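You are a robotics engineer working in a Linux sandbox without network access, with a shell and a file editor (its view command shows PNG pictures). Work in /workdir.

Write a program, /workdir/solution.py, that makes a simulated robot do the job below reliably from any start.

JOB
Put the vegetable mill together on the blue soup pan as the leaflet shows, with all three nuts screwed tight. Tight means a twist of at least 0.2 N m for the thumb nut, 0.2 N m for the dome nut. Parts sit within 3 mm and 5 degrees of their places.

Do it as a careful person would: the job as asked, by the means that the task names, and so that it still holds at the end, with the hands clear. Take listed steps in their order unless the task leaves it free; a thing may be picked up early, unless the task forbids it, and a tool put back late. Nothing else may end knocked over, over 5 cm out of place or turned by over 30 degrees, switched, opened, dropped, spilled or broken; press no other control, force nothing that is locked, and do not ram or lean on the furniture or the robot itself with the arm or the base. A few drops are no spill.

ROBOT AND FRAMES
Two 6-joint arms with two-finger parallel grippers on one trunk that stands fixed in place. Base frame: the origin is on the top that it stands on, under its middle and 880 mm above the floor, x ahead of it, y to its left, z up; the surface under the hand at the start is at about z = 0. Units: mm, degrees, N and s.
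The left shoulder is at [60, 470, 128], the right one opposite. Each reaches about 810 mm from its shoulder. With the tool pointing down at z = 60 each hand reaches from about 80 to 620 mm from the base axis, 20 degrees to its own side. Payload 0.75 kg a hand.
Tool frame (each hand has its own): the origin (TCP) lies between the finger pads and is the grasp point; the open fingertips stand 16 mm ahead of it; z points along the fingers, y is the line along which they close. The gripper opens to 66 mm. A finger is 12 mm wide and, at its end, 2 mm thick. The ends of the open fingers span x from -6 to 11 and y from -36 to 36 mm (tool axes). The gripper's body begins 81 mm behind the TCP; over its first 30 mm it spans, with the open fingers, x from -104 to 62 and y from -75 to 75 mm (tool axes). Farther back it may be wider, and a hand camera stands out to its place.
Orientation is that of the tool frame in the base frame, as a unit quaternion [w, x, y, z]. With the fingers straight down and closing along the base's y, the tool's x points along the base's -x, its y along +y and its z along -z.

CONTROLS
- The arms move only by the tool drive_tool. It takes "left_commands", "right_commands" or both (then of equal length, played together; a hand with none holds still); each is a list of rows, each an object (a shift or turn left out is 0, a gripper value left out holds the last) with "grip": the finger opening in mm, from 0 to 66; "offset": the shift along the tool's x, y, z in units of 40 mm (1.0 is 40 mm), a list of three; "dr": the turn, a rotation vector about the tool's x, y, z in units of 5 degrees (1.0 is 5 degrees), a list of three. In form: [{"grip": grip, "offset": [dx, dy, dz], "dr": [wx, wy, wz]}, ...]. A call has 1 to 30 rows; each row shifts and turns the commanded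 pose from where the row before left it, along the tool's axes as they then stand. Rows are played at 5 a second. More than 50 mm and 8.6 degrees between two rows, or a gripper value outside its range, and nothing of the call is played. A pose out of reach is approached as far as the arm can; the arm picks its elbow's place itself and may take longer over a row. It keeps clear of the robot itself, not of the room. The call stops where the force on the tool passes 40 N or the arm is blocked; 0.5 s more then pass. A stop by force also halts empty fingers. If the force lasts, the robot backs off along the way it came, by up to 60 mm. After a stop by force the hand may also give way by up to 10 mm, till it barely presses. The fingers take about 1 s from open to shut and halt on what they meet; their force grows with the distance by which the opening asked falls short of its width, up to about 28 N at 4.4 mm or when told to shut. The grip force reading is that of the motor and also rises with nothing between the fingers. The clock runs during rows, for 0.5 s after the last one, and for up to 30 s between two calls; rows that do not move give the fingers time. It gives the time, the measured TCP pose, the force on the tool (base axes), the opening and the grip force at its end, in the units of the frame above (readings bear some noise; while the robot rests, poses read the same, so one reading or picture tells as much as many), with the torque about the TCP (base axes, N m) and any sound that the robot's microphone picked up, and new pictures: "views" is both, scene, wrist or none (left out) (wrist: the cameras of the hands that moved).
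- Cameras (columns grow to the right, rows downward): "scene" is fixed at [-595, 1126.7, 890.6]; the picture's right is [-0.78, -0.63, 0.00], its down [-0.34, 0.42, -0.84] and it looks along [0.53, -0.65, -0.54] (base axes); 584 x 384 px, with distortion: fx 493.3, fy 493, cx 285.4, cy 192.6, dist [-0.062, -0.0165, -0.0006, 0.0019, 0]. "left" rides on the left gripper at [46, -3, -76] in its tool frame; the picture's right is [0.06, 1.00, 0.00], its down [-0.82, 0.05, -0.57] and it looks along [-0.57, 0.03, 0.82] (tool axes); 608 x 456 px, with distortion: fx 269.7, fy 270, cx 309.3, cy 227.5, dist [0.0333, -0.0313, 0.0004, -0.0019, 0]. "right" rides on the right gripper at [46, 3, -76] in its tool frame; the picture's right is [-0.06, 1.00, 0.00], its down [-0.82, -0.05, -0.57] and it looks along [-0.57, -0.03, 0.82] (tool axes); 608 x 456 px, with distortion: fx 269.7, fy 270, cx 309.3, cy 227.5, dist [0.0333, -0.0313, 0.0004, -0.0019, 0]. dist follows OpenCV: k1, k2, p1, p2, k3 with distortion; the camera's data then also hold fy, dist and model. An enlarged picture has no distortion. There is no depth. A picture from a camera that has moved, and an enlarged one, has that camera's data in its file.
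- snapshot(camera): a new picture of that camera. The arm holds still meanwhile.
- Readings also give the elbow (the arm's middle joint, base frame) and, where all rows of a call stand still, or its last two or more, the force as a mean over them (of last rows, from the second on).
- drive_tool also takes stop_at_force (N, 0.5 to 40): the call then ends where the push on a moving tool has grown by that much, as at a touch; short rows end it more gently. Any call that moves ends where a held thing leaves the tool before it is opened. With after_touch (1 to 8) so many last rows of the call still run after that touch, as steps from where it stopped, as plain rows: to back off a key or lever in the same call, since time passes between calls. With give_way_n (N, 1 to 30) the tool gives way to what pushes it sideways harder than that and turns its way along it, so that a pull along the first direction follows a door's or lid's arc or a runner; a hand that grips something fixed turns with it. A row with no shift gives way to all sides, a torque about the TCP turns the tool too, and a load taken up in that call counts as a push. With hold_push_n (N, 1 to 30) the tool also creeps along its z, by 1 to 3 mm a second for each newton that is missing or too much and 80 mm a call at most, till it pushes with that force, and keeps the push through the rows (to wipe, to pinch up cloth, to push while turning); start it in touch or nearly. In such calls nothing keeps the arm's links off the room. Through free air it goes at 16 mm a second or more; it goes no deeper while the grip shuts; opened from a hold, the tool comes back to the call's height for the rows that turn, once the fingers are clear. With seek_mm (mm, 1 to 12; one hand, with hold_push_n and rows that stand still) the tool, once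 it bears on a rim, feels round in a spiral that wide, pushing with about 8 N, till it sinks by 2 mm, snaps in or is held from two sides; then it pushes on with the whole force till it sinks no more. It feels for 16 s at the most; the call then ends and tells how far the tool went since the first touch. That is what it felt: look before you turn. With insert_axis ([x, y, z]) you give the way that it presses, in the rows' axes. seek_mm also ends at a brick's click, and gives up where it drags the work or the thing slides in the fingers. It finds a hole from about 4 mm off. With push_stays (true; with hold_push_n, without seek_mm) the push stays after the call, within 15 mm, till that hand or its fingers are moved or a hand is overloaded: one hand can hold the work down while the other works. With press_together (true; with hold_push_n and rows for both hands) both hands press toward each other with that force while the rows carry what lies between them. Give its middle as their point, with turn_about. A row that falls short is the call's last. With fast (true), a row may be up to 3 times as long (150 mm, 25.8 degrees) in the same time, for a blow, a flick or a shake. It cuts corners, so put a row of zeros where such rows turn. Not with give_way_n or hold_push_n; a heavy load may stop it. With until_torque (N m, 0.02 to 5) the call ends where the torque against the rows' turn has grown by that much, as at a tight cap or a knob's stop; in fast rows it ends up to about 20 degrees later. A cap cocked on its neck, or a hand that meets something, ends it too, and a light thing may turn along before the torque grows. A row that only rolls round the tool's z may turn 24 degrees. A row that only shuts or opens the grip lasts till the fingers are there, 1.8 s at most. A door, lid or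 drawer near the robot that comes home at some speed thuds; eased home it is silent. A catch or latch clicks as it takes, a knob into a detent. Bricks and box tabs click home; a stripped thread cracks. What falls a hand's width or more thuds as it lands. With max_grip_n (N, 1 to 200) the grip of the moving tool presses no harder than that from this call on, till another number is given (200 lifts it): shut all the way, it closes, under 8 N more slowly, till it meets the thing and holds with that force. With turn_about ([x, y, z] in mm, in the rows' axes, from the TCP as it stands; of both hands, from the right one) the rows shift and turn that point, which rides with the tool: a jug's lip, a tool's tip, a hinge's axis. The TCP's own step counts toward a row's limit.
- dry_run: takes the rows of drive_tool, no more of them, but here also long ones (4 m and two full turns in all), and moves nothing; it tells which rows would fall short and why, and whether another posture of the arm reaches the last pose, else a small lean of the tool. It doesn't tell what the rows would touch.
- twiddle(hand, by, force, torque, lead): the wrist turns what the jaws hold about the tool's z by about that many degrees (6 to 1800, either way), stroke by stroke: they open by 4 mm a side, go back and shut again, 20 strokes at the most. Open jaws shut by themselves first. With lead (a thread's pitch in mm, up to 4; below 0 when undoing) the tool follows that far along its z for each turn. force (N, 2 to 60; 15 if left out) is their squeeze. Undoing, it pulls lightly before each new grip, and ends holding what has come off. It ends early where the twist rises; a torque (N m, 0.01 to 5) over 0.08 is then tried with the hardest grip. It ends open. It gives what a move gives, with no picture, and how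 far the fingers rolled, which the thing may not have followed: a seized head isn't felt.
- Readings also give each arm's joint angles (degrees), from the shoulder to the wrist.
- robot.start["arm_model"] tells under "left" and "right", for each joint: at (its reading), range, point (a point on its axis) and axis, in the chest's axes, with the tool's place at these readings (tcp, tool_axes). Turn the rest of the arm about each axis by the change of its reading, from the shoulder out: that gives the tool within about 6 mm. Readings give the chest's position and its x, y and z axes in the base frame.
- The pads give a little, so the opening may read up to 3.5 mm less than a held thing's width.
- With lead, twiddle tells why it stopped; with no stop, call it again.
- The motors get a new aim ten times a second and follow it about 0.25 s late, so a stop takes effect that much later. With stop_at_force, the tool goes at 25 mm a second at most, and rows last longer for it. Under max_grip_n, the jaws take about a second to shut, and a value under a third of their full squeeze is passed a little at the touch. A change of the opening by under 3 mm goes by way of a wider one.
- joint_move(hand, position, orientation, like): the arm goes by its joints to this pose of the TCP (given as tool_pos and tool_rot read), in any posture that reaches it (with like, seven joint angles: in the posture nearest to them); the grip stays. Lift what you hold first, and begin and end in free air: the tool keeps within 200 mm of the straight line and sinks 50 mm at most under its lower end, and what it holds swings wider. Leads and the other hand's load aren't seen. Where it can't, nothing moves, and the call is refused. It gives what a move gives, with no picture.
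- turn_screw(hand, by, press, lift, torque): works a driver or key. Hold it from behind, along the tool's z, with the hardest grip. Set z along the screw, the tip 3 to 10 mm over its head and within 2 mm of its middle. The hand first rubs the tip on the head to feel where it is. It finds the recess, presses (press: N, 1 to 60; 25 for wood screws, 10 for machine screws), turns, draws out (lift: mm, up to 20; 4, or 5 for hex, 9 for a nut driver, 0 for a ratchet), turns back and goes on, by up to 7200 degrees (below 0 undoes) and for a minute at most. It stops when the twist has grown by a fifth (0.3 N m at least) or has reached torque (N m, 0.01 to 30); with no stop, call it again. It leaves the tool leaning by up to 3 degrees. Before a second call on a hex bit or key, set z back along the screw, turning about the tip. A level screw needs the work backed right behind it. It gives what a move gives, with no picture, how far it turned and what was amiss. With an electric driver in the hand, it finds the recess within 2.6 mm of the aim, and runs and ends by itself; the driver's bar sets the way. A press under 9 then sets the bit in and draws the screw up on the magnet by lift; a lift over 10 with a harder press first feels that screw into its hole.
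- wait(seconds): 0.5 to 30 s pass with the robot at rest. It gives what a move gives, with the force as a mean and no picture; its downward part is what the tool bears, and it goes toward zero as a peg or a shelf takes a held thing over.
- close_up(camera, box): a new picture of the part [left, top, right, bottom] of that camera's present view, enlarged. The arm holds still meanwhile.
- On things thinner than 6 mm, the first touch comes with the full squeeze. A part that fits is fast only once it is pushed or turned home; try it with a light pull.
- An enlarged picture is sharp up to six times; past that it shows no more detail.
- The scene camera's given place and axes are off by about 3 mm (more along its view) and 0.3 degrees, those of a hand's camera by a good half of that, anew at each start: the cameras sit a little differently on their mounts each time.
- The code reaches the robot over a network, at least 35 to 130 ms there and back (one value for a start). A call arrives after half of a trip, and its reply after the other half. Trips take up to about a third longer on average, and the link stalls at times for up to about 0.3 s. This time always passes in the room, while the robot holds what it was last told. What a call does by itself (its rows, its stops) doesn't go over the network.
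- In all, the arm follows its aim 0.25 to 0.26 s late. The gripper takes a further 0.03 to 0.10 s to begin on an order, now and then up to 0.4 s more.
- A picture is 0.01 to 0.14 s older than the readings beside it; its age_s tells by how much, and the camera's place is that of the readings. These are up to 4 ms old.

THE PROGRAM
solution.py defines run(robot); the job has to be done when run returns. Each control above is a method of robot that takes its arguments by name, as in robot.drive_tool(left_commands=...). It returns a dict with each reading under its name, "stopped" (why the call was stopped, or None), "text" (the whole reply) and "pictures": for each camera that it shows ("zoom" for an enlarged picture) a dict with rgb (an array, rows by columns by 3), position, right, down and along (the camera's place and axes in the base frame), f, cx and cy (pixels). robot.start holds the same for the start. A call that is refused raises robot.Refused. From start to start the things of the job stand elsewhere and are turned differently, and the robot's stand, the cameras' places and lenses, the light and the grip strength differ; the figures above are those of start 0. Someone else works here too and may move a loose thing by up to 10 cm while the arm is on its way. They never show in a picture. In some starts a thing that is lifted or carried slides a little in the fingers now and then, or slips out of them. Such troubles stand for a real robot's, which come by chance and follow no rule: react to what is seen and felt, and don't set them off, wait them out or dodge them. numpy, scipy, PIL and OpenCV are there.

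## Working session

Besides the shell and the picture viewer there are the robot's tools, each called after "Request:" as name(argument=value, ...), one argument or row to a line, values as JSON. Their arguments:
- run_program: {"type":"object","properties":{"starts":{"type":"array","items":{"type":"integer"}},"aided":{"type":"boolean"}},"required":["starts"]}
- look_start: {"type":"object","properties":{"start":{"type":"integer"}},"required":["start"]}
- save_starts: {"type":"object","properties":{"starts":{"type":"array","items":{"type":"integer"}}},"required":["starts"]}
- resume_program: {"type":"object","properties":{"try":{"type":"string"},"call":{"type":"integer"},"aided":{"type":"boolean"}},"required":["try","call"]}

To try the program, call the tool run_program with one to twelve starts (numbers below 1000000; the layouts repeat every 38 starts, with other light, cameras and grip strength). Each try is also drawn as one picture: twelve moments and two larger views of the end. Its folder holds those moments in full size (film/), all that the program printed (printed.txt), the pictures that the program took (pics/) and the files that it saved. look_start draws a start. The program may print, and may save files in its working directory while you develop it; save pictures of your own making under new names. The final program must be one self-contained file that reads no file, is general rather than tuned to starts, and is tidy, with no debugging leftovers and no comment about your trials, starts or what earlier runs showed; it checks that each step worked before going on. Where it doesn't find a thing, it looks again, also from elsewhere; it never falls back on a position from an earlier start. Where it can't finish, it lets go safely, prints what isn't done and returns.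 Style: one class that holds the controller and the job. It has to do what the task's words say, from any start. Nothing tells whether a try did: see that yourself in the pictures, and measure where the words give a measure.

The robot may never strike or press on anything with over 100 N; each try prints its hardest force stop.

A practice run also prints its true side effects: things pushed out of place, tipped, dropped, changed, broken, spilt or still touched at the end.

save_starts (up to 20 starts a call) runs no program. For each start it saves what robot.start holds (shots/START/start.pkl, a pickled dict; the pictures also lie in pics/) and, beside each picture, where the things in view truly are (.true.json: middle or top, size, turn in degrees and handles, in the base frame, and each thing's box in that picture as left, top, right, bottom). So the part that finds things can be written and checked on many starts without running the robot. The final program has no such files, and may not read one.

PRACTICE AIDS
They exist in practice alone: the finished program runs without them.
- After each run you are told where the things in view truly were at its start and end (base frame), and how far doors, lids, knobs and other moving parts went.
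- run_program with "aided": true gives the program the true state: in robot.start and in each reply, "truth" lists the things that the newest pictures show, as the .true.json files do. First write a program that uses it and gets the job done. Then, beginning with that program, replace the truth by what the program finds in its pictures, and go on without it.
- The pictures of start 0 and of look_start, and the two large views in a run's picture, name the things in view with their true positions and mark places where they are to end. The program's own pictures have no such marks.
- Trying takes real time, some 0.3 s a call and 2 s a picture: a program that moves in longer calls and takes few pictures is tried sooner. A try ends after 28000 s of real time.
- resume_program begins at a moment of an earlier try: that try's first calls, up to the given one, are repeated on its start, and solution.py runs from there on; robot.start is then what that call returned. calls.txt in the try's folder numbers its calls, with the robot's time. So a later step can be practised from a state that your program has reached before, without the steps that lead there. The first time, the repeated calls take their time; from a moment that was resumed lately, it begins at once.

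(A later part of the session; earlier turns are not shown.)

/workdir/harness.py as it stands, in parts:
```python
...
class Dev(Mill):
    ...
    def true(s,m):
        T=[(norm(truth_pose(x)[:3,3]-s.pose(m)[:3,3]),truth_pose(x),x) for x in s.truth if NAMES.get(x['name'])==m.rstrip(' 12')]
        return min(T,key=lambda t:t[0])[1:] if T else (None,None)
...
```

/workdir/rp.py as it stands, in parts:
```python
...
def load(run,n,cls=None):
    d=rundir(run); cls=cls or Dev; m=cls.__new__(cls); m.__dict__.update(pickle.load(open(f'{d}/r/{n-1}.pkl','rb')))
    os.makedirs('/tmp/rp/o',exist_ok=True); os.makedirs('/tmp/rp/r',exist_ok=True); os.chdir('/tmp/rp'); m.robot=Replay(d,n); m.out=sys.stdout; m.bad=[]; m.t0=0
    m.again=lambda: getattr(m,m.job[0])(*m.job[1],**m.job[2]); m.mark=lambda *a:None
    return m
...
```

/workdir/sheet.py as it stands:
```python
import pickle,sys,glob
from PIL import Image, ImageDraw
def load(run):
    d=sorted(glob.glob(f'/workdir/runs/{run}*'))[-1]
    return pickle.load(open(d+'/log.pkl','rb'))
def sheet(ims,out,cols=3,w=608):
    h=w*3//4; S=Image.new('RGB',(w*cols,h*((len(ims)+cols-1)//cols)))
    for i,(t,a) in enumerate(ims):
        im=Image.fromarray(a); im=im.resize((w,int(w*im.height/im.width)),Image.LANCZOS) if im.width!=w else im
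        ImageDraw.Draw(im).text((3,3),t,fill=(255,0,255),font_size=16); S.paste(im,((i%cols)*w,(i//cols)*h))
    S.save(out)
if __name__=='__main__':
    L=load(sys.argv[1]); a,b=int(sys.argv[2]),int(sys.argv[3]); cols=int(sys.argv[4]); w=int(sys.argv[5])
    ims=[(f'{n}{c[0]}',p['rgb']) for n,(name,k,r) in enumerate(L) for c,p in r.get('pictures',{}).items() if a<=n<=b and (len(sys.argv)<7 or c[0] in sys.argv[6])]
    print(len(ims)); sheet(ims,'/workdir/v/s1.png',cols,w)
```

```bash
cd /workdir; cat src/f_planning*
```

```text
    # ------------------------------------------------------------ keeping clear

    def load(self, hand):
        return next((name for name, thing in self.things.items() if thing.on == hand), None)

    def cloud(self, name):
        return carry(self.pose(name), SHAPES[name].cloud)

    def obstacles(self, *but):
        """Points on everything that stands on the counter."""
        clouds = [ROBOT] + [self.cloud(name) for name in self.things if name not in but and not self.holder(name)]
        return np.vstack(clouds + ([APPLIANCES + self.pose('board')[:3, 3]] if 'board' in self.things else []))

    def arm_cloud(self, hand):
        tool, load = self.tool(hand), self.load(hand)
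        chain = [backed(tool, 110)[:3, 3], backed(tool, HAND_LENGTH)[:3, 3], elbow_at(hand, self.arms[hand].joints)]
        links = [np.linspace(a, b, 10)[:, None] + 35 * ALL_WAYS for a, b in zip(chain, chain[1:])]
        body = [dots((-25, 25), range(-75, 76, 25), -95), dots(range(-104, 65, 21), (-14, 14), -85),
                *(dots(0, (-40, 40), z) for z in range(-70, 20, 20))]
        return np.vstack([*np.vstack(links), carry(tool, np.vstack(body)), *([self.cloud(load)] if load else [])])

    def gauge(self, hand):
        """A function that gives the free room round an arm and its load at a posture, and where the tool is then."""
        load, blocks = self.load(hand), gripper(self.arms[hand].opening)
        cloud = np.vstack([self.obstacles(), self.arm_cloud(OTHER[hand])])
        lowest = np.r_[dots(0, (-35, 35), 16), dots((-104, 64), (-30, 30), -81), dots((-60, 60), (-60, 60), -220)]
        if load:
            points, ways = carry(self.pose_in(hand, load), SHAPES[load].cloud), ALL_WAYS @ self.pose_in(hand, load)[:3, :3].T
            blocks, lowest = blocks + [np.c_[ways, (points @ ways.T).max(0)]], np.r_[lowest, points]

        def room(joints):
            tool = self.tool(hand, joints)
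            return min(clearance(hand, tool, blocks, cloud), carry(tool, lowest)[:, 2].min() - 20), tool[:3, 3]
        return room

    def route(self, hand, goal):
        """Postures that lead to a true pose of the tool: over what is in the way, by as little as is safe, or round it."""
        start, finish = self.arms[hand].joints, inverse(hand, within_reach(hand, self.reading_for(hand, goal)))
        room = self.gauge(hand)
        ends = [room(start), room(finish)]

        def free(joints):
            spare, place = room(joints)
            return spare >= min(margin, *(least - 4 + .15 * norm(place - end) for least, end in ends))

        def nearby():
            joints = np.clip((start, finish)[self.rng.integers(2)] + self.rng.normal(size=6) * .3, JOINT_MIN, JOINT_MAX)
            return np.clip(raised(hand, joints, self.rng.uniform(100, 400)), JOINT_MIN + .1, JOINT_MAX - .1)

        for margin in (25 + 3 * self.setbacks, 15):
            for height in (0, *np.arange(min(end[2] for _, end in ends) + 25, 430, 25)):
                postures = [start, raised(hand, start, height), raised(hand, finish, height), finish]
                if all(map(free, through(postures, 20)[::-1])):
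                    return postures
            if postures := way_round(start, finish, free, nearby):
                return postures
        raise RuntimeError(f'the {hand} hand has no free way')

    def travel(self, hand, goal):
        if not self.arms[OTHER[hand]].parked and self.arms[OTHER[hand]].post is None:
            self.park(OTHER[hand])
        self.withdraw(hand)
        self.follow(hand, through(self.route(hand, goal), 30 if self.load(hand) else 40))

    def park(self, hand):
        self.withdraw(hand)
        self.follow(hand, through(self.route(hand, frame(SHOULDER[hand] * (3, .85, 2.55)) @ DOWN), 40))
        self.arms[hand].parked = True

    def withdraw(self, hand):
        """Leave the work the way the hand came in: upward with a part, else backward with open fingers."""
        arm = self.arms[hand]
        if arm.way_out and self.load(hand):
            self.glide(hand, lifted(self.tool(hand), arm.way_out), 8)
        elif arm.way_out:
            self.grip(hand, arm.wide)
            self.glide(hand, backed(self.tool(hand), arm.way_out))
        arm.way_out, arm.post = 0, None
        self.bring_in_step(hand)

    # ------------------------------------------------------------ searching

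    def viewpoint(self, hands, points, weights):
        """The hand and pose from which most of these points can be seen, and how well each."""
        options, cloud = [], self.obstacles()
        safe = 'leaflet' in self.things and all(arm.views >= 3 for arm in self.arms.values())
        for hand in hands:
            arm = self.arms[hand]
            free = np.pad(self.clear_of_fingers(arm.view)[1:-1, 1:-1] > .5, 1).astype(np.uint8)
            free = np.minimum(cv2.distanceTransform(free, cv2.DIST_L2, 3) / 35, 1)
            for x, y, z, yaw, lean in self.rng.uniform((90, -380, 230 if safe else 320, -180, -10),
                                                       (420, 490, 320, 180, 20), (900, 5)):
                tool = frame((x, y, z), rz(rad(yaw)) @ ry(rad(lean))) @ DOWN
                if strain(hand, tool) < 1:
                    local = carry(inv(tool @ arm.mount), points)
                    columns, rows = pixels(arm.view, local).astype(int).clip(0, arm.view.size - 1).T
                    seen = free[rows, columns] * (local[:, 2] > 20) * np.clip(2.2 - norm(local, axis=1) / 300, 0, 1)
                    effort = 1 + .04 * np.abs(inverse(hand, tool) - arm.joints).sum() + .2 * arm.parked
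                    options.append((weights @ seen / effort, effort, hand, tool, seen))
        best = (0, None)
        for most, effort, hand, tool, seen in sorted(options, key=lambda option: -option[0])[:150]:
            if most > best[0] and clearance(hand, tool, gripper(66), cloud) > 35:
                seen = seen * ~self.screened(points, (tool @ self.arms[hand].mount)[:3, 3])
                best = max(best, (weights @ seen / effort, (hand, tool, seen)), key=lambda option: option[0])
        if best[1] is None:
            raise RuntimeError('there is no place to look from')
        return best[1]

    def view_more(self, points, weights, hands=SHOULDER):
        """Go where most is to be seen. Gives the hand, and lowers the weights of what it sees."""
        hand, tool, seen = self.viewpoint([hand for hand in hands if not self.load(hand)], points, weights)
        self.withdraw(hand)
        self.grip(hand, 66)
        self.travel(hand, tool)
        weights *= 1 - .8 * seen
        return hand

    def find(self, *names, views=14):
        """Look from one place after another until these things are found and both arms know their errors."""
        points = dots(range(-30, 520, 25), range(-460, 800, 25), 22)
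        unseen, hinted = np.ones(len(points)), {}
        for _ in range(views):
            wanted = [name for name in names if name not in self.things]
            novices = [hand for hand, arm in self.arms.items() if arm.views < 3]
            if not wanted and not novices:
                return
            hints = {name: self.last_seen[name] for name in wanted if name in self.last_seen}
            hints.update({name: self.pose(name)[:3, 3] for name in self.things if novices and not wanted})
            for name, place in hints.items():
                if name not in hinted or norm(place - hinted[name]) > 30:
                    hinted[name] = place
                    unseen += 6 * np.exp(-(norm(points[:, :2] - place[:2], axis=1) / 90) ** 2)
            unseen *= self.on_counter(points)
            hand = self.view_more(points, unseen, novices if novices and len(wanted) < 3 else SHOULDER)
            self.survey(hand, LOOKS)

    def inspect(self, name, *places, views=2):
        """Look at a thing and at the bowl from wherever these places on the thing show best."""
        points = carry(self.pose(name), np.vstack(places))
        weights = np.ones(len(points))
        for _ in range(views):
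            self.look(self.view_more(points, weights), 'bowl', name, closely=carry(self.pose('bowl'), (0, 0, 20)))

    def need(self, *names):
        self.find(*names)
        for name in names:
            if name not in self.things:
                raise RuntimeError(f'the {name} was not found')

    # ------------------------------------------------------------ choosing hands and grasps

    def effort(self, hand, tools, blocks=(), cloud=None):
        """What it costs a hand to pass these true poses of the tool; infinite where it cannot."""
        if any(norm(to_wrist(hand, tool)) > 625 for tool in tools):
            return np.inf
        error = inv(self.tool(hand, inverse(hand, tools[0]))) @ tools[0]
        cost = max(strain(hand, tool @ error) for tool in tools) + (inverse(hand, tools[0])[5] / 4) ** 2
        if cost < np.inf and blocks:
            room = min(clearance(hand, tool, blocks, cloud, keen=3) for tool in tools)
            return np.inf if room < 3 else cost + (max(0, 22 - room) / 6) ** 2
        return cost

    def best_way(self, name, seats, grasps, opening, entry, origin=None):
        """The cheapest way to bring a thing, from where it is or from origin, to one of these poses, each given with a
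        cost of its own. Gives (cost, hand, grasp, pose)."""
        best, cloud, blocks, costs = (np.inf, None, None, None), self.obstacles(name), gripper(opening), {}
        least = min([bias for bias, _ in seats], default=0)

        def cost(hand, tool, height):
            key = hand, height, (tool.round(2) + 0.).tobytes()
            if key not in costs:
                costs[key] = self.effort(hand, [tool, lifted(tool, height), backed(tool, 22)], blocks, cloud)
            return costs[key]

        if origin is None and self.holder(name):
            starts = [(-least, self.holder(name), self.pose_in(name, self.holder(name)))]
        else:
            origin = self.pose(name) if origin is None else origin
            starts = [(bias - least + self.setbacks * self.rng.random() + cost(hand, origin @ grasp, 18), hand, grasp)
                      for hand in SHOULDER for bias, grasp in grasps]
        for price, hand, grasp in sorted(starts, key=lambda start: start[0]):
            for bias, seat in seats:
                if price + bias < best[0]:
                    best = cheapest([best, (price + bias + cost(hand, seat @ grasp, entry + 8), hand, grasp, seat)])
        return best

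    def turner(self, nut):
        """The cost and the hand for turning a nut that stands at this point."""
        return cheapest([(self.effort(hand, [plumb(hand, nut + (0, 0, z), 0) for z in (22, 34)]), hand)
                         for hand in SHOULDER])

    def knob_hold(self, axle, yaws, cloud):
        """The best way for the second hand to hold the crank at one of these yaws, as (cost, hand, yaw, grasp)."""
        hand, blocks, best = OTHER[self.turner(axle + (0, 0, 95))[1]], gripper(50), (np.inf, None, 0, None)
        for (bias, grasp), yaw in product(STRADDLES, yaws):
            if bias < best[0]:
                tool = upright(*axle, yaw) @ grasp
                best = cheapest([best, (bias + self.effort(hand, [tool, backed(tool, 50)], blocks, cloud), hand, yaw, grasp)])
        return best

    def ease_of(self, bowl):
        """What it would cost to turn the nuts and hold the crank with the bowl in this pose, and to have its
        handle over the other parts."""
        cost = sum(self.turner(carry(bowl, point))[0] for point in ((STUD, 0, 89), (-STUD, 0, 89), (0, 0, 103)))
        if cost < np.inf:
            cloud = np.vstack([self.obstacles(*PARTS), carry(bowl, SHAPES['bowl'].cloud)])
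            cost += self.knob_hold(carry(bowl, (0, 0, 8)), range(0, 360, 15), cloud)[0]
        ways = [norm((self.pose(name)[:3, 3] - carry(bowl, (0, -170, 0)))[:2]) for name in PARTS if name in self.things]
        return cost + sum(max(0, 130 - way) / 30 for way in ways[1:])

    def seats(self, name):
        """The poses in which a part may be put on the mill, each with what it costs later on."""
        seats = [self.pose(PARTS[name].on) @ seat for seat in PARTS[name].seats]
        if name == 'bowl':
            return [(min(self.ease_of(seat), 50), seat) for seat in seats]
        if name == 'paddle':
            yaw = self.knob_hold(seats[0][:3, 3], range(0, 360, 10), self.obstacles('paddle'))[2]
            return [(min(2, abs(wrapped(yaw_of(seat) - yaw)) / 10), seat) for seat in seats]
        taken = [self.pose(nut)[:3, 3] for nut in NUTS if name in NUTS and nut in self.done]
        return [(0, seat) for seat in seats if all(norm(seat[:3, 3] - place) > STUD for place in taken)]

    def room_at(self, name, poses):
        """How far a thing would be from all others in each of these poses."""
        tree = KDTree(self.obstacles(name))
        return [tree.query(carry(pose, SHAPES[name].cloud))[0].min() for pose in poses]

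    def free_places(self, name, hands):
        """Poses in which a part can stand on the counter, each with a cost: it should be near these hands and alone."""
        places = np.array([point for point in dots(range(60, 400, 30), range(-240, 700, 30), 0)
                           if self.footing(point) == (0, 0)])
        rooms = KDTree(self.obstacles(name)[:, :2]).query(places[:, :2])[0]
        costs = (np.maximum(0, 120 - rooms) / 25 + norm(places - self.pose(name)[:3, 3], axis=1) / 300
                 + sum(np.maximum(0, norm(places - SHOULDER[hand], axis=1) - 560) / 25 for hand in hands))
        options = [(costs[i], upright(*places[i], yaw)) for i in [i for i in np.argsort(costs) if rooms[i] > 35][:24]
                   for yaw in range(0, 360, 30)]
        return [option for option, room in zip(options, self.room_at(name, [pose for _, pose in options])) if room > 18]

    def next_move(self, name):
        """How to move a part next, as (hand, grasp, base, pose): onto its seat, or, where one hand can hardly do that,
        onto a free place on the counter."""
        part, seats = PARTS[name], self.seats(name)
        hold, detour = (part.grasps, part.opening), 50 if name in ('bowl', 'paddle') or self.holder(name) else 4
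        cost, hand, grasp, seat = self.best_way(name, seats, *hold, part.entry + part.rest)
        best, places = (cost, hand, grasp, part.on, seat), self.free_places(name, SHOULDER) if cost > detour else []
        for tries in range(30):
            first, hand, grasp, place = self.best_way(name, places, *hold, 10)
            if first + detour + tries >= best[0]:
                break
            second = self.best_way(name, seats, *hold, part.entry + part.rest, place)[0]
            best = cheapest([best, (first + detour + second, hand, grasp, None, place)])
            places = [(bias, other) for bias, other in places if norm(other[:3, 3] - place[:3, 3]) > 1
                      or len(part.seats) < 3 and other is not place]
        if best[1] is None:
            raise RuntimeError(f'no hand can move the {name}')
        return *best[1:4], inv(self.pose(best[3])) @ best[4]
```

```bash
cd /workdir; cat src/g_job*; cat harness.py
```

```text
    # ------------------------------------------------------------ handling

    def expect(self, hand, *names, closely=None):
        """Look, and give up the step if one of these things is not where it should be."""
        for name in self.look(hand, *names, closely=closely):
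            if self.is_loose(name):
                self.forget(name)
            raise RuntimeError(f'the {name} is not where it was')

    def reach(self, hand, name, aim, opening):
        """Bring the open fingers to the pose that aim tells, looking at the thing on the way."""
        arm, planned = self.arms[hand], aim()
        self.withdraw(hand)
        self.grip(hand, opening)
        self.travel(hand, backed(planned, 50))
        for back in (22, 7, 0):
            self.expect(hand, name)
            change = gap(planned, aim())
            if norm(change[:3]) > 15 or deg(norm(change[3:])) > 20:
                raise RuntimeError(f'the {name} has moved')
            if not back:
                self.fit(arm.view, hand)
            arm.way_out, arm.wide = 45 - back, opening
            self.glide(hand, backed(aim(), back))
        self.settle(hand, aim())

    def close_on(self, hand, name, width):
        self.grip(hand, 0)
        if not self.has(hand, width):
            raise RuntimeError(f'the fingers missed the {name}')

    def has(self, hand, width):
        return max(width / 3, width - 4) < self.arms[hand].opening < width + 4

    def pick(self, hand, name, grasp):
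        part, lever = PARTS[name], norm(grasp[:3, 3])
        self.reach(hand, name, lambda: self.pose(name) @ grasp, part.opening)
        self.close_on(hand, name, part.width)
        self.put(name, hand, self.pose(name), spread(1 + lever / 40, 1 + lever / 40, 2, 2))
        self.withdraw(hand)
        self.expect(hand, name)

    def sink(self, hand, goal):
        """Lower the tool to a pose and a little beyond, until something bears it; then ease off."""
        tool, short = self.tool(hand), 0
        while (drop := min(2.5, tool[2, 3] - short - goal[2, 3] + 2)) > .5 and short < 3.2:
            miss = goal[:2, 3] - tool[:2, 3]
            miss *= norm(miss) > .6
            self.glide(hand, frame(tool[:3, 3] + (*(.5 * miss), -drop), goal[:3, :3]))
            before, tool = tool, self.tool(hand)
            short = .85 * short + drop - (before[2, 3] - tool[2, 3])
            goal = frame((*(-.25 * miss), 0)) @ goal
        if short > 1:
            self.nudge(hand, (0, 0, short))

    def place(self, name, base, seat):
        """Lower a held part onto its seat, given in the frame of its base or of the counter, and let go of it there."""
        hand, (entry, rest) = self.holder(name), (PARTS[name].entry, PARTS[name].rest) if base else (6, 0)
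        arm, names = self.arms[hand], [name, 'bowl' if base == 'disc' else base] if base else [name]
        aside = frame((*self.rng.normal(size=2) * min(1, .3 * self.setbacks), 0))

        def above(height):
            return aside @ lifted(self.pose(base) @ seat, height) @ self.pose_in(name, hand)

        broad = name in ('bowl', 'disc', 'paddle')
        heights = (70, 28, 8, 2) if broad and base else (28, 8, 2)
        self.travel(hand, above(entry + heights[0]))
        for height in heights[1:]:
            self.loosen(name, spread(.3, .3, .5, .5))
            self.expect(hand, *names, closely=self.pose(name)[:3, 3] if base and not broad and height == 2 else None)
            self.settle(hand, above(entry + height), .6 if height == 2 and base else 1 + height / 10)
        self.sink(hand, above(rest))
        arm.way_out = max(20, above(entry + 20)[2, 3] - self.tool(hand)[2, 3])
        self.touched(name, base)
        self.expect(hand, name)
        miss, firm = gap(seat, self.pose_in(base, name)), PARTS[name].firm if base else LOOKS[name].rest
        if base and miss[2] > rest + min(5, (entry - rest) / 2):
            raise RuntimeError(f'the {name} does not go home')
        self.grip(hand, arm.wide)
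        seat = seat @ upright(*miss[:2], miss[2] if rest else 0, deg(miss[5]))
        self.put(name, base, self.pose(base) @ seat, spread(1.5, *firm, 2))
        self.touched(base)
        arm.way_out = 45
        self.withdraw(hand)
        self.expect(hand, name)

    def touched(self, *names):
        """Things that were touched may have shifted a little, and so may all that bears them."""
        doubts = {'pan': (.15, 0, 0, .1), 'bowl': (.7, 0, 0, .5), 'disc': (.3, 0, 0, 0), 'paddle': (.3, .1, .7, 4)}
        for name in {each for name in names for each in self.bearers(name)} - set(SHOULDER):
            self.loosen(name, spread(*doubts.get(name, (.5, .7, 1, 1))))

    def off_seat(self, name):
        """The nearest seat of a part, and the step from there to where it is."""
        part = PARTS[name]
        misses = [(seat, gap(seat, self.pose_in(part.on, name))) for seat in part.seats]
        return min(misses, key=lambda entry: norm(entry[1][:2]) + abs(deg(entry[1][5])))

    def seated(self, name):
        part, miss = PARTS[name], self.off_seat(name)[1]
        offs = norm(miss[:2]), deg(norm(miss[3:5])), abs(deg(miss[5]))
        return -3 < miss[2] < part.rest + 2.5 and all(off < most for off, most in zip(offs, part.play))

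    def slide(self, name, goal, by, grasps, width, opening):
        """Shift a thing, gripped by this part of it, to a pose on what bears it, without lifting it."""
        base = self.things[name].on
        _, hand, grasp, _ = self.best_way(by, [(0, self.pose(base) @ goal @ self.pose_in(name, by))], grasps, opening, 10)
        if hand is None:
            raise RuntimeError(f'no hand can shift the {name}')
        self.reach(hand, by, lambda: self.pose(by) @ grasp, opening)
        self.close_on(hand, by, width)
        for _ in range(4):
            self.loosen(name, spread(1.5, .3, .3, 1.5))
            self.expect(hand, name)
            before, move = self.tool(hand), level(self.pose(base) @ goal) @ inv(level(self.pose(name)))
            miss = gap(goal, self.pose_in(base, name))
            if norm(miss[:2]) < .7 and abs(deg(miss[5])) < .7 or base is None and norm(miss[:2]) < 3:
                break
            self.glide(hand, move @ before, 4)
            self.moved(name, level(self.tool(hand) @ inv(before) @ self.pose(name)) @ inv(level(self.pose(name))))
        self.touched(name)
        self.withdraw(hand)
        self.expect(hand, name)

    # ------------------------------------------------------------ nuts and crank

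    def round_nut(self, hand, name):
        """The pose of the tool at the start of a stroke."""
        return plumb(hand, carry(self.pose(name), (0, 0, 21.5)), -STROKE)

    def screw(self, hand, name):
        """Run a nut down, stroke by stroke, until it takes a good deal more twist than it has to."""
        arm, idle, watched = self.arms[hand], [.06], ('bowl', 'crank')[:1 + (name == 'dome')]
        others = self.pose(watched[-1])
        self.reach(hand, name, lambda: self.round_nut(hand, name), 38)
        for _ in range(14):
            self.keep_post(OTHER[hand])
            self.close_on(hand, name, PARTS[name].width)
            start, tight = deg(arm.joints[5]), False
            if self.roll(hand, STROKE - self.wrist_angle(hand), 11.5, until_torque=.12):
                tight = self.tighten(hand, np.median(idle) + .3)
            else:
                idle.append(arm.twist)
            self.grip(hand, 38)
            self.turned(name, deg(arm.joints[5]) - start, 10, lead=not tight)
            self.touched(*watched)
            if tight:
                self.loosen('bowl', spread(1, 0, 0, 4))
            else:
                self.roll(hand, -STROKE - self.wrist_angle(hand))
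            self.expect(hand, name, *watched)
            if not self.seated(name):
                self.done.remove(name)
                raise RuntimeError(f'the {name} has left its thread')
            if tight and self.off_seat(name)[1][2] < 2.5:
                return
            if tight or norm(self.off_seat('bowl')[1][:2]) > 5 or abs(deg(gap(others, self.pose(watched[-1]))[5])) > 25:
                break
            self.settle(hand, self.round_nut(hand, name), 1)
        raise RuntimeError(f'the {name} does not go down')

    def tighten(self, hand, twist):
        """Turn on in small steps until the twist stands this high."""
        arm, reached = self.arms[hand], 0
        while reached < 2 and self.wrist_angle(hand) < STROKE + 4:
            self.roll(hand, 2 if reached else 4, rest=2)
            reached = reached + 1 if arm.twist > twist else 0
        return reached == 2

    def spin(self, yaw, within):
        """Turn the crank to this yaw in the bowl by its dome nut: clockwise, so that the nut only gets tighter."""
        for _ in range(12):
            angle = (yaw_of(self.pose_in('bowl', 'crank')) - yaw + within) % 360 - within
            if angle < within:
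                return
            hand, angle = self.turner(self.pose('dome')[:3, 3])[1], min(angle - 8 * (angle > 20), 2 * STROKE)
            self.reach(hand, 'dome', lambda: self.round_nut(hand, 'dome'), 38)
            self.close_on(hand, 'dome', PARTS['dome'].width)
            self.roll(hand, angle, 8, until_torque=.25)
            self.turned('paddle', angle, 5)
            self.touched('dome')
            self.withdraw(hand)
            self.expect(hand, 'crank')
        raise RuntimeError('the crank does not turn')

    def hold_crank(self):
        """Set the second hand's fingers on either side of the knob, so that the paddle cannot turn with the nut."""
        def options(yaws):
            return self.knob_hold(self.pose('paddle')[:3, 3], yaws, self.obstacles('crank'))

        least, _, yaw, _ = options(range(0, 360, 10))
        if options([yaw_of(self.pose('crank'))])[0] > least + 3:
            self.spin(yaw - yaw_of(self.pose('bowl')), 6)
        cost, hand, _, grasp = options([yaw_of(self.pose('crank'))])
        if cost == np.inf:
            raise RuntimeError('no hand reaches the knob')

        def aim():
            return upright(*self.pose('paddle')[:3, 3], yaw_of(self.pose('crank'))) @ grasp

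        self.reach(hand, 'crank', aim, 56)
        self.arms[hand].post = aim()
        self.keep_post(hand)
        self.grip(hand, 27)

    # ------------------------------------------------------------ the steps of the job

    def get_bearings(self):
        for hand, arm in self.arms.items():
            self.follow(hand, through([arm.joints, raised(hand, arm.joints, 325)], 40))
        self.find(*LOOKS)
        self.need('board', 'pan', 'bowl')

    def bring_pan_near(self):
        """Draw the empty pan a little way if the hands could not do all the work where it stands."""
        self.need('pan')
        pan = self.pose('pan')
        self.pan_home = pan[:3, 3] if self.pan_home is None else self.pan_home
        goals = [pan] + [frame(self.pan_home + rz(rad(way))[:, 0] * distance, pan[:3, :3])
                         for distance in (15, 30, 43) for way in range(0, 360, 20)]
        _, goal = cheapest([(min(self.ease_of(goal @ seat) for seat in PARTS['bowl'].seats)
                             + (goal is not pan) * 4 + norm(goal[:3, 3] - pan[:3, 3]) / 20, goal)
                            for goal, room in zip(goals, self.room_at('pan', goals)) if room > 7 or goal is pan])
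        if goal is not pan:
            way = np.arctan2(*gap(pan, goal)[1::-1])
            sides = {angle: 3 * abs(np.sin(rad(angle) - way)) - np.cos(rad(angle) - way) + 1
                     for angle in range(0, 360, 10) if abs(wrapped(angle, 180)) >= 30}
            self.slide('pan', goal, 'pan', on_wall(85, 80, 0, sides), 4.5, 34)

    def install(self, name):
        """Bring a part to its seat; where one hand cannot, by way of a free place on the counter."""
        part = PARTS[name]
        for _ in range(8):
            self.need(name, part.on)
            if self.seated(name) and not self.holder(name):
                if self.things[name].on is None:
                    self.put(name, part.on, self.pose(name), spread(1, 1, 1, 1))
                self.done += [name] * (name not in self.done)
                return
            hand, grasp, base, seat = self.next_move(name)
            if not self.holder(name):
                self.pick(hand, name, grasp)
            self.place(name, base, seat)
        raise RuntimeError(f'the {name} does not stay on its seat')

    def fasten(self, name):
        self.install(name)
        if norm(self.off_seat('bowl')[1][:2]) > 4:
            self.centre_bowl()
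        if name == 'dome':
            self.hold_crank()
        self.screw(self.turner(self.pose(name)[:3, 3])[1], name)
        self.free_hands()

    def align_crank(self):
        """The crank has some play on the paddle's square; share that between the two."""
        self.spin(np.clip(deg(self.off_seat('crank')[1][5]) / 2, -2.5, 2.5), 1.5)

    def fit_crank(self):
        """The paddle turns freely, so see first how its square stands."""
        if 'crank' not in self.done and not self.holder('crank'):
            self.loosen('paddle', spread(.3, .1, .7, 20))
            self.inspect('paddle', dots(range(20, 56, 5), 0, 26), dots(0, range(-55, -19, 5), 18))
        self.install('crank')

    def centre_bowl(self):
        """See from the sides how the bowl sits on the pan, and shift it by its bar until it sits true."""
        for _ in range(5):
            self.inspect('pan', circle(86, 6, 40), circle(88, 45, 40), dots((-115, 115), range(-15, 16, 10), 69), views=3)
            seat, miss = self.off_seat('bowl')
            if norm(miss[:2]) < 1.4 and abs(deg(miss[5])) < 2:
                return
            self.slide('bowl', seat, 'bar', BESIDE_HUB, PARTS['bar'].width, PARTS['bar'].opening)
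        raise RuntimeError('the bowl does not sit true on the pan')

    def free_hands(self):
        """Draw both hands out of the work; a part that has left the fingers has to be found anew."""
        for hand, arm in sorted(self.arms.items(), key=lambda entry: entry[1].post is not None):
            load = self.load(hand)
            if load and not self.has(hand, PARTS[load].width):
                self.forget(load)
            self.withdraw(hand)

    def attempt(self, action, *arguments):
        for self.setbacks in range(8):
            try:
                self.free_hands()
                return action(*arguments)
            except RuntimeError as trouble:
                print(f'Setback: {trouble}.')
        raise RuntimeError('too many setbacks')

    def steps(self):
        return [('look round', self.get_bearings), ('bring the pan within reach', self.bring_pan_near),
                *[(f'put the {name} in place', self.install, name) for name in ('bowl', 'disc', 'paddle', 'spring', 'bar')],
                *[(f'screw thumb {name} tight', self.fasten, name) for name in NUTS],
                ('put the crank in place', self.fit_crank), ('screw the dome nut tight', self.fasten, 'dome'),
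                ('turn the crank along the bar', self.align_crank), ('centre the bowl', self.centre_bowl)]

    def leave(self):
        """Put down whatever is still held, and take both hands away."""
        for hand in SHOULDER:
            if name := self.load(hand):
                seat = self.best_way(name, self.free_places(name, [hand]), (), PARTS[name].opening, 10)[3]
                if seat is not None:
                    self.place(name, None, seat)
        for hand in sorted(SHOULDER, key=lambda hand: self.arms[hand].parked):
            self.park(hand)

    def work(self):
        steps = self.steps()
        try:
            while steps:
                self.attempt(*steps[0][1:])
                steps.pop(0)
        except RuntimeError:
            print('Not done: ' + '; '.join(step[0] for step in steps) + '.')
        try:
            self.attempt(self.leave)
        except RuntimeError:
            print('Not done: take the hands away.')


def run(robot):
    Mill(robot).work()
import os,pickle,sys,time,traceback
from PIL import Image
NAMES={'vegetable mill leaflet':'leaflet','enamel soup pan':'pan','sieve disc':'disc','cross bar':'bar','mill parts board':'board','mill bowl':'bowl','mill paddle':'paddle','thumb nut':'nut','dome nut':'dome','mill spring':'spring','mill crank':'crank'}
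def truth_pose(x):
    R=rz(rad(x['yaw'])); p=np.array([*x['centre'][:2],x['foot_top_z'][0]]); n=NAMES[x['name']]
    p=p+R@{'bowl':[0,43.5,0],'crank':[-33.3,0,0],'leaflet':[0,-96,0]}.get(n,[0,0,0])
    return frame(p,R@rz(np.pi/2) if n=='board' else R)
def F(v,d=1): return '('+' '.join(f'{x:.{d}f}' for x in np.ravel(v))+')'
def G6(g): return F(np.r_[g[:3],deg(g[3:])])
class Stop(Exception): pass
class Dev(Mill):
    def __init__(s,robot):
        s.n=0; s.base=0; s.first=0; s.truth=[]; s.out=open('out.txt','w'); os.makedirs('o',exist_ok=True); os.makedirs('ck',exist_ok=True); os.makedirs('r',exist_ok=True); s.t0=time.process_time(); s.bad=[]; s.clock=0
        if OPT.get('ck'):
            s.__dict__.update(pickle.load(open('/workdir/'+OPT['ck'],'rb'))); s.robot=robot
            for a in s.arms.values(): a.view.rgb=a.view.smooth=None; a.__dict__.setdefault('post',None)
            s.take_readings(robot.start)
        else: Mill.__init__(s,robot)
    def say(s,*a): print(s.n,*a,file=s.out,flush=True)
    def mark(s,folder='ck'):
        d={k:v for k,v in s.__dict__.items() if k not in('robot','out','t0','bad','views')}
        d['arms']={h:SimpleNamespace(**{**vars(a),'view':SimpleNamespace(**{**vars(a.view),'rgb':None,'smooth':None,'fields':{},'colours':None})}) for h,a in s.arms.items()}
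        pickle.dump(d,open(f'{folder}/{s.n}.pkl','wb'))
    def steps(s): return Mill.steps(s)[s.first:OPT.get('last',99)]
    def attempt(s,action,*args):
        names=[x[1:] for x in Mill.steps(s)]
        if (action,*args) in names: s.first=names.index((action,*args))
        elif OPT.get('stay'): return
        def logged(*a):
            s.mark(); s.say('STEP',action.__name__,*a,'try',s.setbacks,'clock',round(s.clock),'cpu',round(time.process_time()-s.t0))
            try: action(*a)
            except RuntimeError as e:
                s.say('TROUBLE',e,'@',[f.name for f in traceback.extract_tb(e.__traceback__)][1:]); s.bad.append(str(e))
                if len(s.bad)>OPT.get('bad',99): raise Stop
                raise
        return Mill.attempt(s,logged,*args)
    def call(s,control,**k):
        try: r=Mill.call(s,control,**k)
        except RuntimeError as e: s.say('REFUSED',control,e.__cause__); raise
        s.n+=1; s.clock=r.get('clock',s.clock)
        if r.get('pictures'): pickle.dump((control,k,{c:{**p,'rgb':cv2.imencode('.png',p['rgb'],[cv2.IMWRITE_PNG_COMPRESSION,1])[1]} for c,p in r['pictures'].items()},r.get('truth')),open(f'r/p{s.n}.pkl','wb'))
        if 'truth' in r and r.get('pictures'): s.truth=r['truth']
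        extra=[l for l in r.get('text','').split('\n') if l and not l.startswith(('left_','right_','chest','clock')) and 'picture' not in l]
        if control in('drive_tool','joint_move') and (r.get('stopped') or any(w in l for l in extra for w in('sound','hear','reach','crack','thud'))): s.say('  TEXT',' | '.join(extra)[:260])
        for h in SHOULDER:
            if h+'_contact_force' in r: s.__dict__['f_'+h]=np.array(r[h+'_contact_force'])
        return r
    def picture(s,hand,at=None,times=3):
        v=Mill.picture(s,hand,at,times); v.n=s.n; s.views=getattr(s,'views',[])+[v]; return v
    def flush(s,tag,names=()):
        for v in s.__dict__.pop('views',[]):
            im=np.clip(v.rgb,0,255).astype('u1').copy()
            for m in s.things:
                if m in s.covered() and m not in names: continue
                P=inv(s.eye(v.hand))@s.pose(m); X=s.outline(v,m)(P)
                for u in pixels(v,carry(P,X[:,:3])).round().astype(int): im[u[1],u[0]]=(0,255,0) if v.fits.get(m,0)>=FITS else (255,0,255)
            Image.fromarray(im).save(f'o/{v.n:04}.jpg',quality=92,subsampling=0)
            s.say(' ',tag,v.n,v.hand[0],' '.join(f"{'*'*(m in names)}{m.replace(' ','')[:4]}:{q*100:.0f}" for m,q in v.fits.items()))
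        for m in names:
            if m in s.things: s.cmp(m)
    def true(s,m):
        T=[(norm(truth_pose(x)[:3,3]-s.pose(m)[:3,3]),truth_pose(x),x) for x in s.truth if NAMES.get(x['name'])==m.rstrip(' 12')]
        return min(T,key=lambda t:t[0])[1:] if T else (None,None)
    def cmp(s,m):
        O,x=s.true(m)
        if O is not None:
            E=s.pose(m); s.say('     cmp',m,'est-true',F(E[:3,3]-O[:3,3]),'yaw %.0f'%wrapped(yaw_of(E)-yaw_of(O),180)*(len(LOOKS[m].yaws)>1),'tilt %.1f/%s'%(deg(np.arccos(min(1,E[2,2]))),x['tilt']),'true',F(O[:3,3],0),x['yaw'])
    def look(s,hand,*names,closely=None):
        s.job=('look',(hand,*names),dict(closely=closely)); s.mark('r'); r=Mill.look(s,hand,*names,closely=closely); s.flush('look',names); return r
    def survey(s,hand,wanted):
        s.job=('survey',(hand,list(wanted)),{}); s.mark('r'); had=set(s.things); Mill.survey(s,hand,wanted); s.flush('survey',[m for m in s.things if m not in had])
    def keep_post(s,hand):
        a=s.arms[hand]
        if a.post is not None: o=s.off(hand,a.post); Mill.keep_post(s,hand); s.say('  post',o,s.off(hand,a.post))
    def route(s,hand,goal):
        t=time.process_time(); p=Mill.route(s,hand,goal); s.say('  route',hand[0],F(goal[:3,3],0),'z',[int(forward(hand,q)[2,3]) for q in p],'q',F(deg(p[-1]),0),'%.1fs'%(time.process_time()-t)); return p
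    def best_way(s,name,*a,**k):
        b=Mill.best_way(s,name,*a,**k); s.say('  way',name,'%.1f'%b[0],b[1],*([F(b[2][:3,3],0),'lean %.0f'%deg(np.arccos(min(1,-b[2][2,2]))),F(b[3][:3,3],0)] if b[1] else [])); return b
    def off(s,hand,T):
        A=s.tool(hand); return G6(np.r_[A[:3,3]-T[:3,3],Rotation.from_matrix(A[:3,:3]@T[:3,:3].T).as_rotvec()])
    def settle(s,hand,tool,within=.7):
        n=s.n; Mill.settle(s,hand,tool,within); s.say('  settle',s.n-n,s.off(hand,tool))
    def close_on(s,hand,name,width):
        try: Mill.close_on(s,hand,name,width)
        finally: s.say('  closed',name,s.arms[hand].opening)
    def pick(s,hand,name,grasp):
        Mill.pick(s,hand,name,grasp); s.say('  INHAND',name,G6(gap(inv(grasp),s.pose_in(hand,name))))
    def sink(s,hand,goal):
        s.trace=[]; Mill.sink(s,hand,goal); s.say('  SINK',s.off(hand,goal),' '.join('%.1f/%.0f'%(z-goal[2,3],f) for z,f in s.trace[-9:])); s.trace=None
    def glide(s,hand,tool,*a,**k):
        Mill.glide(s,hand,tool,*a,**k)
        if getattr(s,'trace',None) is not None: s.trace.append((s.tool(hand)[2,3],s.__dict__['f_'+hand][2]))
    def seated(s,name):
        r=Mill.seated(s,name); g=s.off_seat(name)[1]
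        if norm(g[:3])<60: s.say('  seated',name,r,G6(g))
        return r
    def roll(s,hand,angle,*a,**k):
        r=Mill.roll(s,hand,angle,*a,**k)
        if angle>-20: s.say('  roll %.0f'%angle,'stop'*r,'q %.0f'%deg(s.arms[hand].joints[5]),'twist %.2f'%s.arms[hand].twist)
        return r
    def slide(s,name,goal,*a):
        s.say('  SLIDE',name,G6(gap(goal,s.pose_in(s.things[name].on,name)))); Mill.slide(s,name,goal,*a); s.say('  SLID',name,G6(gap(goal,s.pose_in(s.things[name].on,name))))
def run(robot):
    m=Dev(robot)
    try: exec(open('/workdir/'+OPT['xp']).read(),{**globals(),'m':m}) if OPT.get('xp') else m.work()
    except Stop: pass
    except Exception: m.say(traceback.format_exc()); print(traceback.format_exc()[-400:])
    m.say('END clock',round(m.clock),'cpu',round(time.process_time()-m.t0),*[f'\n   {n} {G6(m.off_seat(n)[1])}' for n in m.done if n in m.things])
```

```bash
cd /workdir; cat t_leaf.py; cat rp.py; cat tw.sh; ./tw.sh 038_start1 038_start2 038_start5 | cut -c1-420; ls runs/038_start1 | head -20; head -c 600 runs/038_start1/calls.txt
```

```text
from rp import *
from sheet import sheet
ims=[]
for run in ('031_start0','031_start12','038_start1','038_start12','038_start2','038_start5'):
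    ms=[n for n in marks(run) if n<80]; T=None
    for n in ms:
        t=pickle.load(open(f'{rundir(run)}/r/p{n}.pkl','rb'))[3] or []
        T=next((truth_pose(x) for x in t if 'leaflet' in x['name']),T)
    for n in ms:
        m=load(run,n)
        if m.job[0]!='survey': continue
        m.say=lambda *a:None; m.flush=lambda *a:None; m.again(); v=m.arms[m.job[1][0]].view
        if 'board' not in m.things: continue
        m.things.pop('leaflet',None); b=m.beliefs(); out=[]
        for P,sd in ((T,np.r_[5,5,1,rad([.5,.5,1])]),)+((upright(*m.pose('board')[:2,3]+(-107,-366),0,-91),np.r_[10,18,1,rad([.5,.5,4.5])]),)*3:
            m.believe(b); m.put('leaflet',None,P,sd); c=m.in_sight(v,'leaflet')
            if c<25: break
            q=m.fit(v,'leaflet',25); g=gap(T,m.pose('leaflet')); out.append('%d q%.2f a%.2f %s'%(c,q,m.agreement(v,'leaflet'),F([*g[:2],deg(g[5])],0)))
            if len(out)==1:
                im=np.clip(v.rgb,0,255).astype('u1').copy(); P=inv(m.eye(v.hand))@m.pose('leaflet')
                for u in pixels(v,carry(P,m.outline(v,'leaflet')(P)[:,:3])).round().astype(int): cv2.circle(im,tuple(map(int,u)),1,(255,0,255),-1)
                ims.append((f'{run[-3:]} {n}',im))
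        if out: print(run,n,' | '.join(out))
sheet(ims[-9:],'/workdir/v/s1.png',3,600)
"""offline replay of one look: m=load(run,n) ; m.again()"""
import os; os.environ['OMP_NUM_THREADS']='1'
import sys,glob,pickle,build
exec(build.source()); OPT={}
exec(open('/workdir/harness.py').read()); cv2.setNumThreads(1)
class Replay:
    class Refused(Exception): pass
    def __init__(s,d,n): s.d,s.n=d,n
    def get(s,n):
        f=f'{s.d}/r/p{n}.pkl'
        if not os.path.exists(f): return None
        c,k,P,t=pickle.load(open(f,'rb')); return c,k,{'pictures':{c:{**p,'rgb':cv2.imdecode(p['rgb'],1)} for c,p in P.items()},**({'truth':t} if t else {})}
    def snapshot(s,camera): s.now=s.get(s.n)[2]; return s.now
    def close_up(s,camera,box):
        n=s.n+1
        while (g:=s.get(n)) and g[0]=='close_up':
            if np.abs(np.array(g[1]['box'])-box).max()<20: return g[2]
            n+=1
        p=s.now['pictures'][camera]; v=view_of(p,camera,66); k=608/(box[2]-box[0]); K=np.r_[np.c_[np.diag(v.focal),v.centre],[[0,0,1]]]
        c=(v.centre-box[:2]+.5)*k-.5; N=np.array([[p['f']*k,0,c[0]],[0,p['f']*k,c[1]],[0,0,1]])
        m=cv2.initUndistortRectifyMap(K,np.array(v.lens,float),None,N,(608,456),cv2.CV_32FC1)
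        q={x:p[x] for x in('position','right','down','along')}; q.update(rgb=cv2.remap(p['rgb'],*m,cv2.INTER_CUBIC),f=p['f']*k,cx=c[0],cy=c[1]); return {'pictures':{'zoom':q}}
def rundir(run): return f'/workdir/runs/{run}' if os.path.isdir(f'/workdir/runs/{run}') else sorted(glob.glob(f'/workdir/runs/{run}*'))[-1]
def marks(run): return sorted(int(os.path.basename(f)[:-4])+1 for f in glob.glob(rundir(run)+'/r/[0-9]*.pkl'))
def load(run,n,cls=None):
    d=rundir(run); cls=cls or Dev; m=cls.__new__(cls); m.__dict__.update(pickle.load(open(f'{d}/r/{n-1}.pkl','rb')))
    os.makedirs('/tmp/rp/o',exist_ok=True); os.makedirs('/tmp/rp/r',exist_ok=True); os.chdir('/tmp/rp'); m.robot=Replay(d,n); m.out=sys.stdout; m.bad=[]; m.t0=0
    m.again=lambda: getattr(m,m.job[0])(*m.job[1],**m.job[2]); m.mark=lambda *a:None
    return m
class Loud(Dev):
    def fit(s,view,name,least=10):
        P,J=s.sighting(view.hand,name); sd=np.sqrt(np.diag(J@s.covariance@J.T)); q=Dev.fit(s,view,name,least)
        print('      fit',name,'%.2f'%q,'sd',G6(sd),'moved',G6(gap(P,s.sighting(view.hand,name)[0]))); return q
    def agreement(s,view,name):
        a=Dev.agreement(s,view,name); print('      agree',name,'%.2f'%a); return a
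if __name__=='__main__':
    for n in sys.argv[2].split(','):
        print(load(sys.argv[1],int(n),Loud if len(sys.argv)>3 else Dev).again())
#!/bin/bash
for r in "$@"; do echo "== $r"; awk '/STEP fasten/{printf "\n%s %s%s: ",$1,$4,$5} /STEP/{on=($3=="fasten")} on&&$2=="roll"{ if($3>100) printf "[%s%s] ",($4=="stop"?"S":""),$NF; else printf "%s ",substr($NF,length($NF)-1)} END{print ""}' runs/$r/out.txt | sed 's/0\.//g'; done
== 038_start1

465 nut1: [03] [05] [07] [04] [03] [03] [S-21] 14 19 26 30 31 37 37 
572 nut2: [08] [05] [06] [05] [02] [01] [S-14] 17 16 18 22 25 36 36 
757 dometry: [05] [-01] [05] [03] [05] [04] [S-04] 05 12 16 14 18 19 21 [S-20] 01 06 18 21 25 25 23 26 24 33 25 31 27 30 32 31 34 40 36 
== 038_start2

334 nut1: [02] [03] [04] [03] [06] [03] [03] [S-18] 16 22 23 21 18 03 05 14 27 27 27 28 26 18 29 29 24 [S03] 31 33 22 08 16 18 18 23 29 31 46 47 
470 nut2: [01] [03] [06] [03] [08] [04] [S-14] 15 15 22 24 33 33 38 39 
651 dometry: 
678 dometry: [04] [02] [04] [03] [06] [06] [S-08] 03 08 10 09 12 13 14 16 16 16 21 17 18 19 19 25 24 [S-14] 08 06 29 28 26 52 45 
== 038_start5

278 nut1: [04] [02] [03] [03] [03] [07] [S-09] 19 20 17 22 29 34 37 
375 nut2: [03] [01] [08] [01] [03] [02] [S-17] 16 24 23 23 34 33 
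559 dometry: [03] [05] [05] [04] [-00] [04] [S-03] 07 20 22 22 27 29 30 [S-03] 04 05 18 12 17 19 16 18 22 20 21 24 29 27 24 24 25 26 22 28 32 26 33 30 32 39 35 
721 dometry: 
735 dometry: 
737 dometry: 
739 dometry: 
741 dometry: 
743 dometry: 
745 dometry: 
calls.txt
ck
film
film.png
o
out.txt
pics
printed.txt
r
solution.py
1 1.2 s drive_tool
2 2.4 s drive_tool
3 3.5 s drive_tool
4 6.3 s drive_tool
5 8.4 s drive_tool
6 8.5 s snapshot
7 10.7 s close_up
8 11.0 s close_up
9 11.3 s close_up
10 11.6 s close_up
11 11.9 s close_up
12 13.2 s drive_tool
13 14.8 s drive_tool
14 14.9 s snapshot
15 17.0 s close_up
16 17.4 s close_up
17 17.7 s close_up
18 19.0 s drive_tool
19 22.0 s drive_tool
20 26.6 s drive_tool
21 26.6 s snapshot
22 28.8 s close_up
23 29.2 s close_up
24 30.7 s drive_tool
25 33.7 s drive_tool
26 33.8 s snapshot
27 34.8 s close_up
28 36.2 s drive_tool
29 38.0 s drive_tool
30 38.1 s snapshot
31 38.7 s close_u
```

```bash
cd /workdir; grep -h "STEP\|TROUBLE\|END" runs/038_start2/out.txt | cut -c1-150; ls runs/038_start2/ck; cat build.py; python3 - <<'E'
import json,glob
for f in sorted(glob.glob('/workdir/shots/*/pics/*scene*.true.json'))[:3]:
    d=json.load(open(f)); d=d if isinstance(d,list) else d.get('things',d)
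    for x in d:
        if x['name'] in('cross bar','mill spring','thumb nut','dome nut','mill crank','sieve disc','mill paddle'): print({k:v for k,v in x.items() if k!='box'})
    break
E
```

```text
0 STEP get_bearings try 0 clock 0 cpu 0
36 STEP bring_pan_near try 0 clock 54 cpu 11
36 STEP install bowl try 0 clock 54 cpu 13
76 STEP install disc try 0 clock 99 cpu 15
90 TROUBLE the disc is not where it was @ ['install', 'pick', 'pick', 'expect']
90 STEP install disc try 1 clock 117 cpu 18
91 TROUBLE stopped in row 1 (left hand): the held thing left the tool; the commanded pose is now the measured one @ ['install', 'need', 'find', 'view_
92 STEP install disc try 2 clock 119 cpu 18
131 STEP install paddle try 0 clock 171 cpu 22
166 STEP install spring try 0 clock 207 cpu 26
225 TROUBLE the spring does not go home @ ['install', 'place']
226 STEP install spring try 1 clock 282 cpu 33
273 STEP install bar try 0 clock 318 cpu 35
287 TROUBLE stopped in row 6 (left hand): the held thing left the tool; the commanded pose is now the measured one @ ['install', 'pick', 'pick', 'with
290 STEP install bar try 1 clock 337 cpu 35
334 STEP fasten nut 1 try 0 clock 383 cpu 38
470 STEP fasten nut 2 try 0 clock 593 cpu 45
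569 STEP fit_crank try 0 clock 748 cpu 51
651 STEP fasten dome try 0 clock 824 cpu 60
677 TROUBLE the dome does not go home @ ['fasten', 'install', 'place']
678 STEP fasten dome try 1 clock 855 cpu 62
806 STEP align_crank try 0 clock 1045 cpu 70
838 STEP centre_bowl try 0 clock 1086 cpu 73
916 STEP leave try 0 clock 1195 cpu 87
918 END clock 1203 cpu 87 
0.pkl
131.pkl
166.pkl
226.pkl
273.pkl
290.pkl
334.pkl
36.pkl
470.pkl
569.pkl
651.pkl
678.pkl
76.pkl
806.pkl
838.pkl
90.pkl
916.pkl
92.pkl
import sys
ORDER=('a_geometry','b_shapes','c_vision','c2_parts','d_control','e_looking','f_planning','g_job')
def source():
    out=''
    for f in ORDER:
        t=open(f'/workdir/src/{f}.py').read().rstrip('\n')
        out+=t+('\n\n' if f in('d_control','e_looking','f_planning') else '\n\n\n')
    return out.rstrip('\n')+'\n'
if __name__=='__main__':
    s=source(); open('/workdir/core.py','w').write(s)
    if len(sys.argv)>1 and sys.argv[1]=='final': open('/workdir/solution.py','w').write(s)
    else: open('/workdir/solution.py','w').write(s+'\n\nOPT=dict('+','.join(sys.argv[1:])+')\n'+open('/workdir/harness.py').read())
{'name': 'sieve disc', 'centre': [288.0, 20.0, 18.0], 'size': [120.0, 120.0, 18.0], 'yaw': 90.0, 'tilt': 0, 'foot_top_z': [9.0, 27.0]}
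{'name': 'mill paddle', 'centre': [432.0, 20.0, 62.0], 'size': [112.0, 112.0, 100.0], 'yaw': 90.0, 'tilt': 0, 'foot_top_z': [12.0, 112.0]}
{'name': 'mill spring', 'centre': [475.0, -138.0, 29.0], 'size': [19.0, 19.0, 40.0], 'yaw': 90.0, 'tilt': 0, 'foot_top_z': [9.0, 49.0]}
{'name': 'cross bar', 'centre': [360.0, -83.0, 25.0], 'size': [244.0, 26.0, 8.0], 'yaw': 0.0, 'tilt': 0, 'foot_top_z': [21.0, 29.0]}
{'name': 'mill crank', 'centre': [88.0, -71.0, 25.0], 'size': [90.0, 23.0, 50.0], 'yaw': -55.0, 'tilt': 0, 'foot_top_z': [0.0, 50.0]}
{'name': 'thumb nut', 'centre': [428.0, -138.0, 17.0], 'size': [27.0, 27.0, 16.0], 'yaw': 90.0, 'tilt': 0, 'foot_top_z': [9.0, 25.0]}
{'name': 'thumb nut', 'centre': [380.0, -138.0, 17.0], 'size': [27.0, 27.0, 16.0], 'yaw': 90.0, 'tilt': 0, 'foot_top_z': [9.0, 25.0]}
{'name': 'dome nut', 'centre': [242.0, -132.0, 19.0], 'size': [26.0, 26.0, 20.0], 'yaw': -36.0, 'tilt': 0, 'foot_top_z': [9.0, 29.0]}
```

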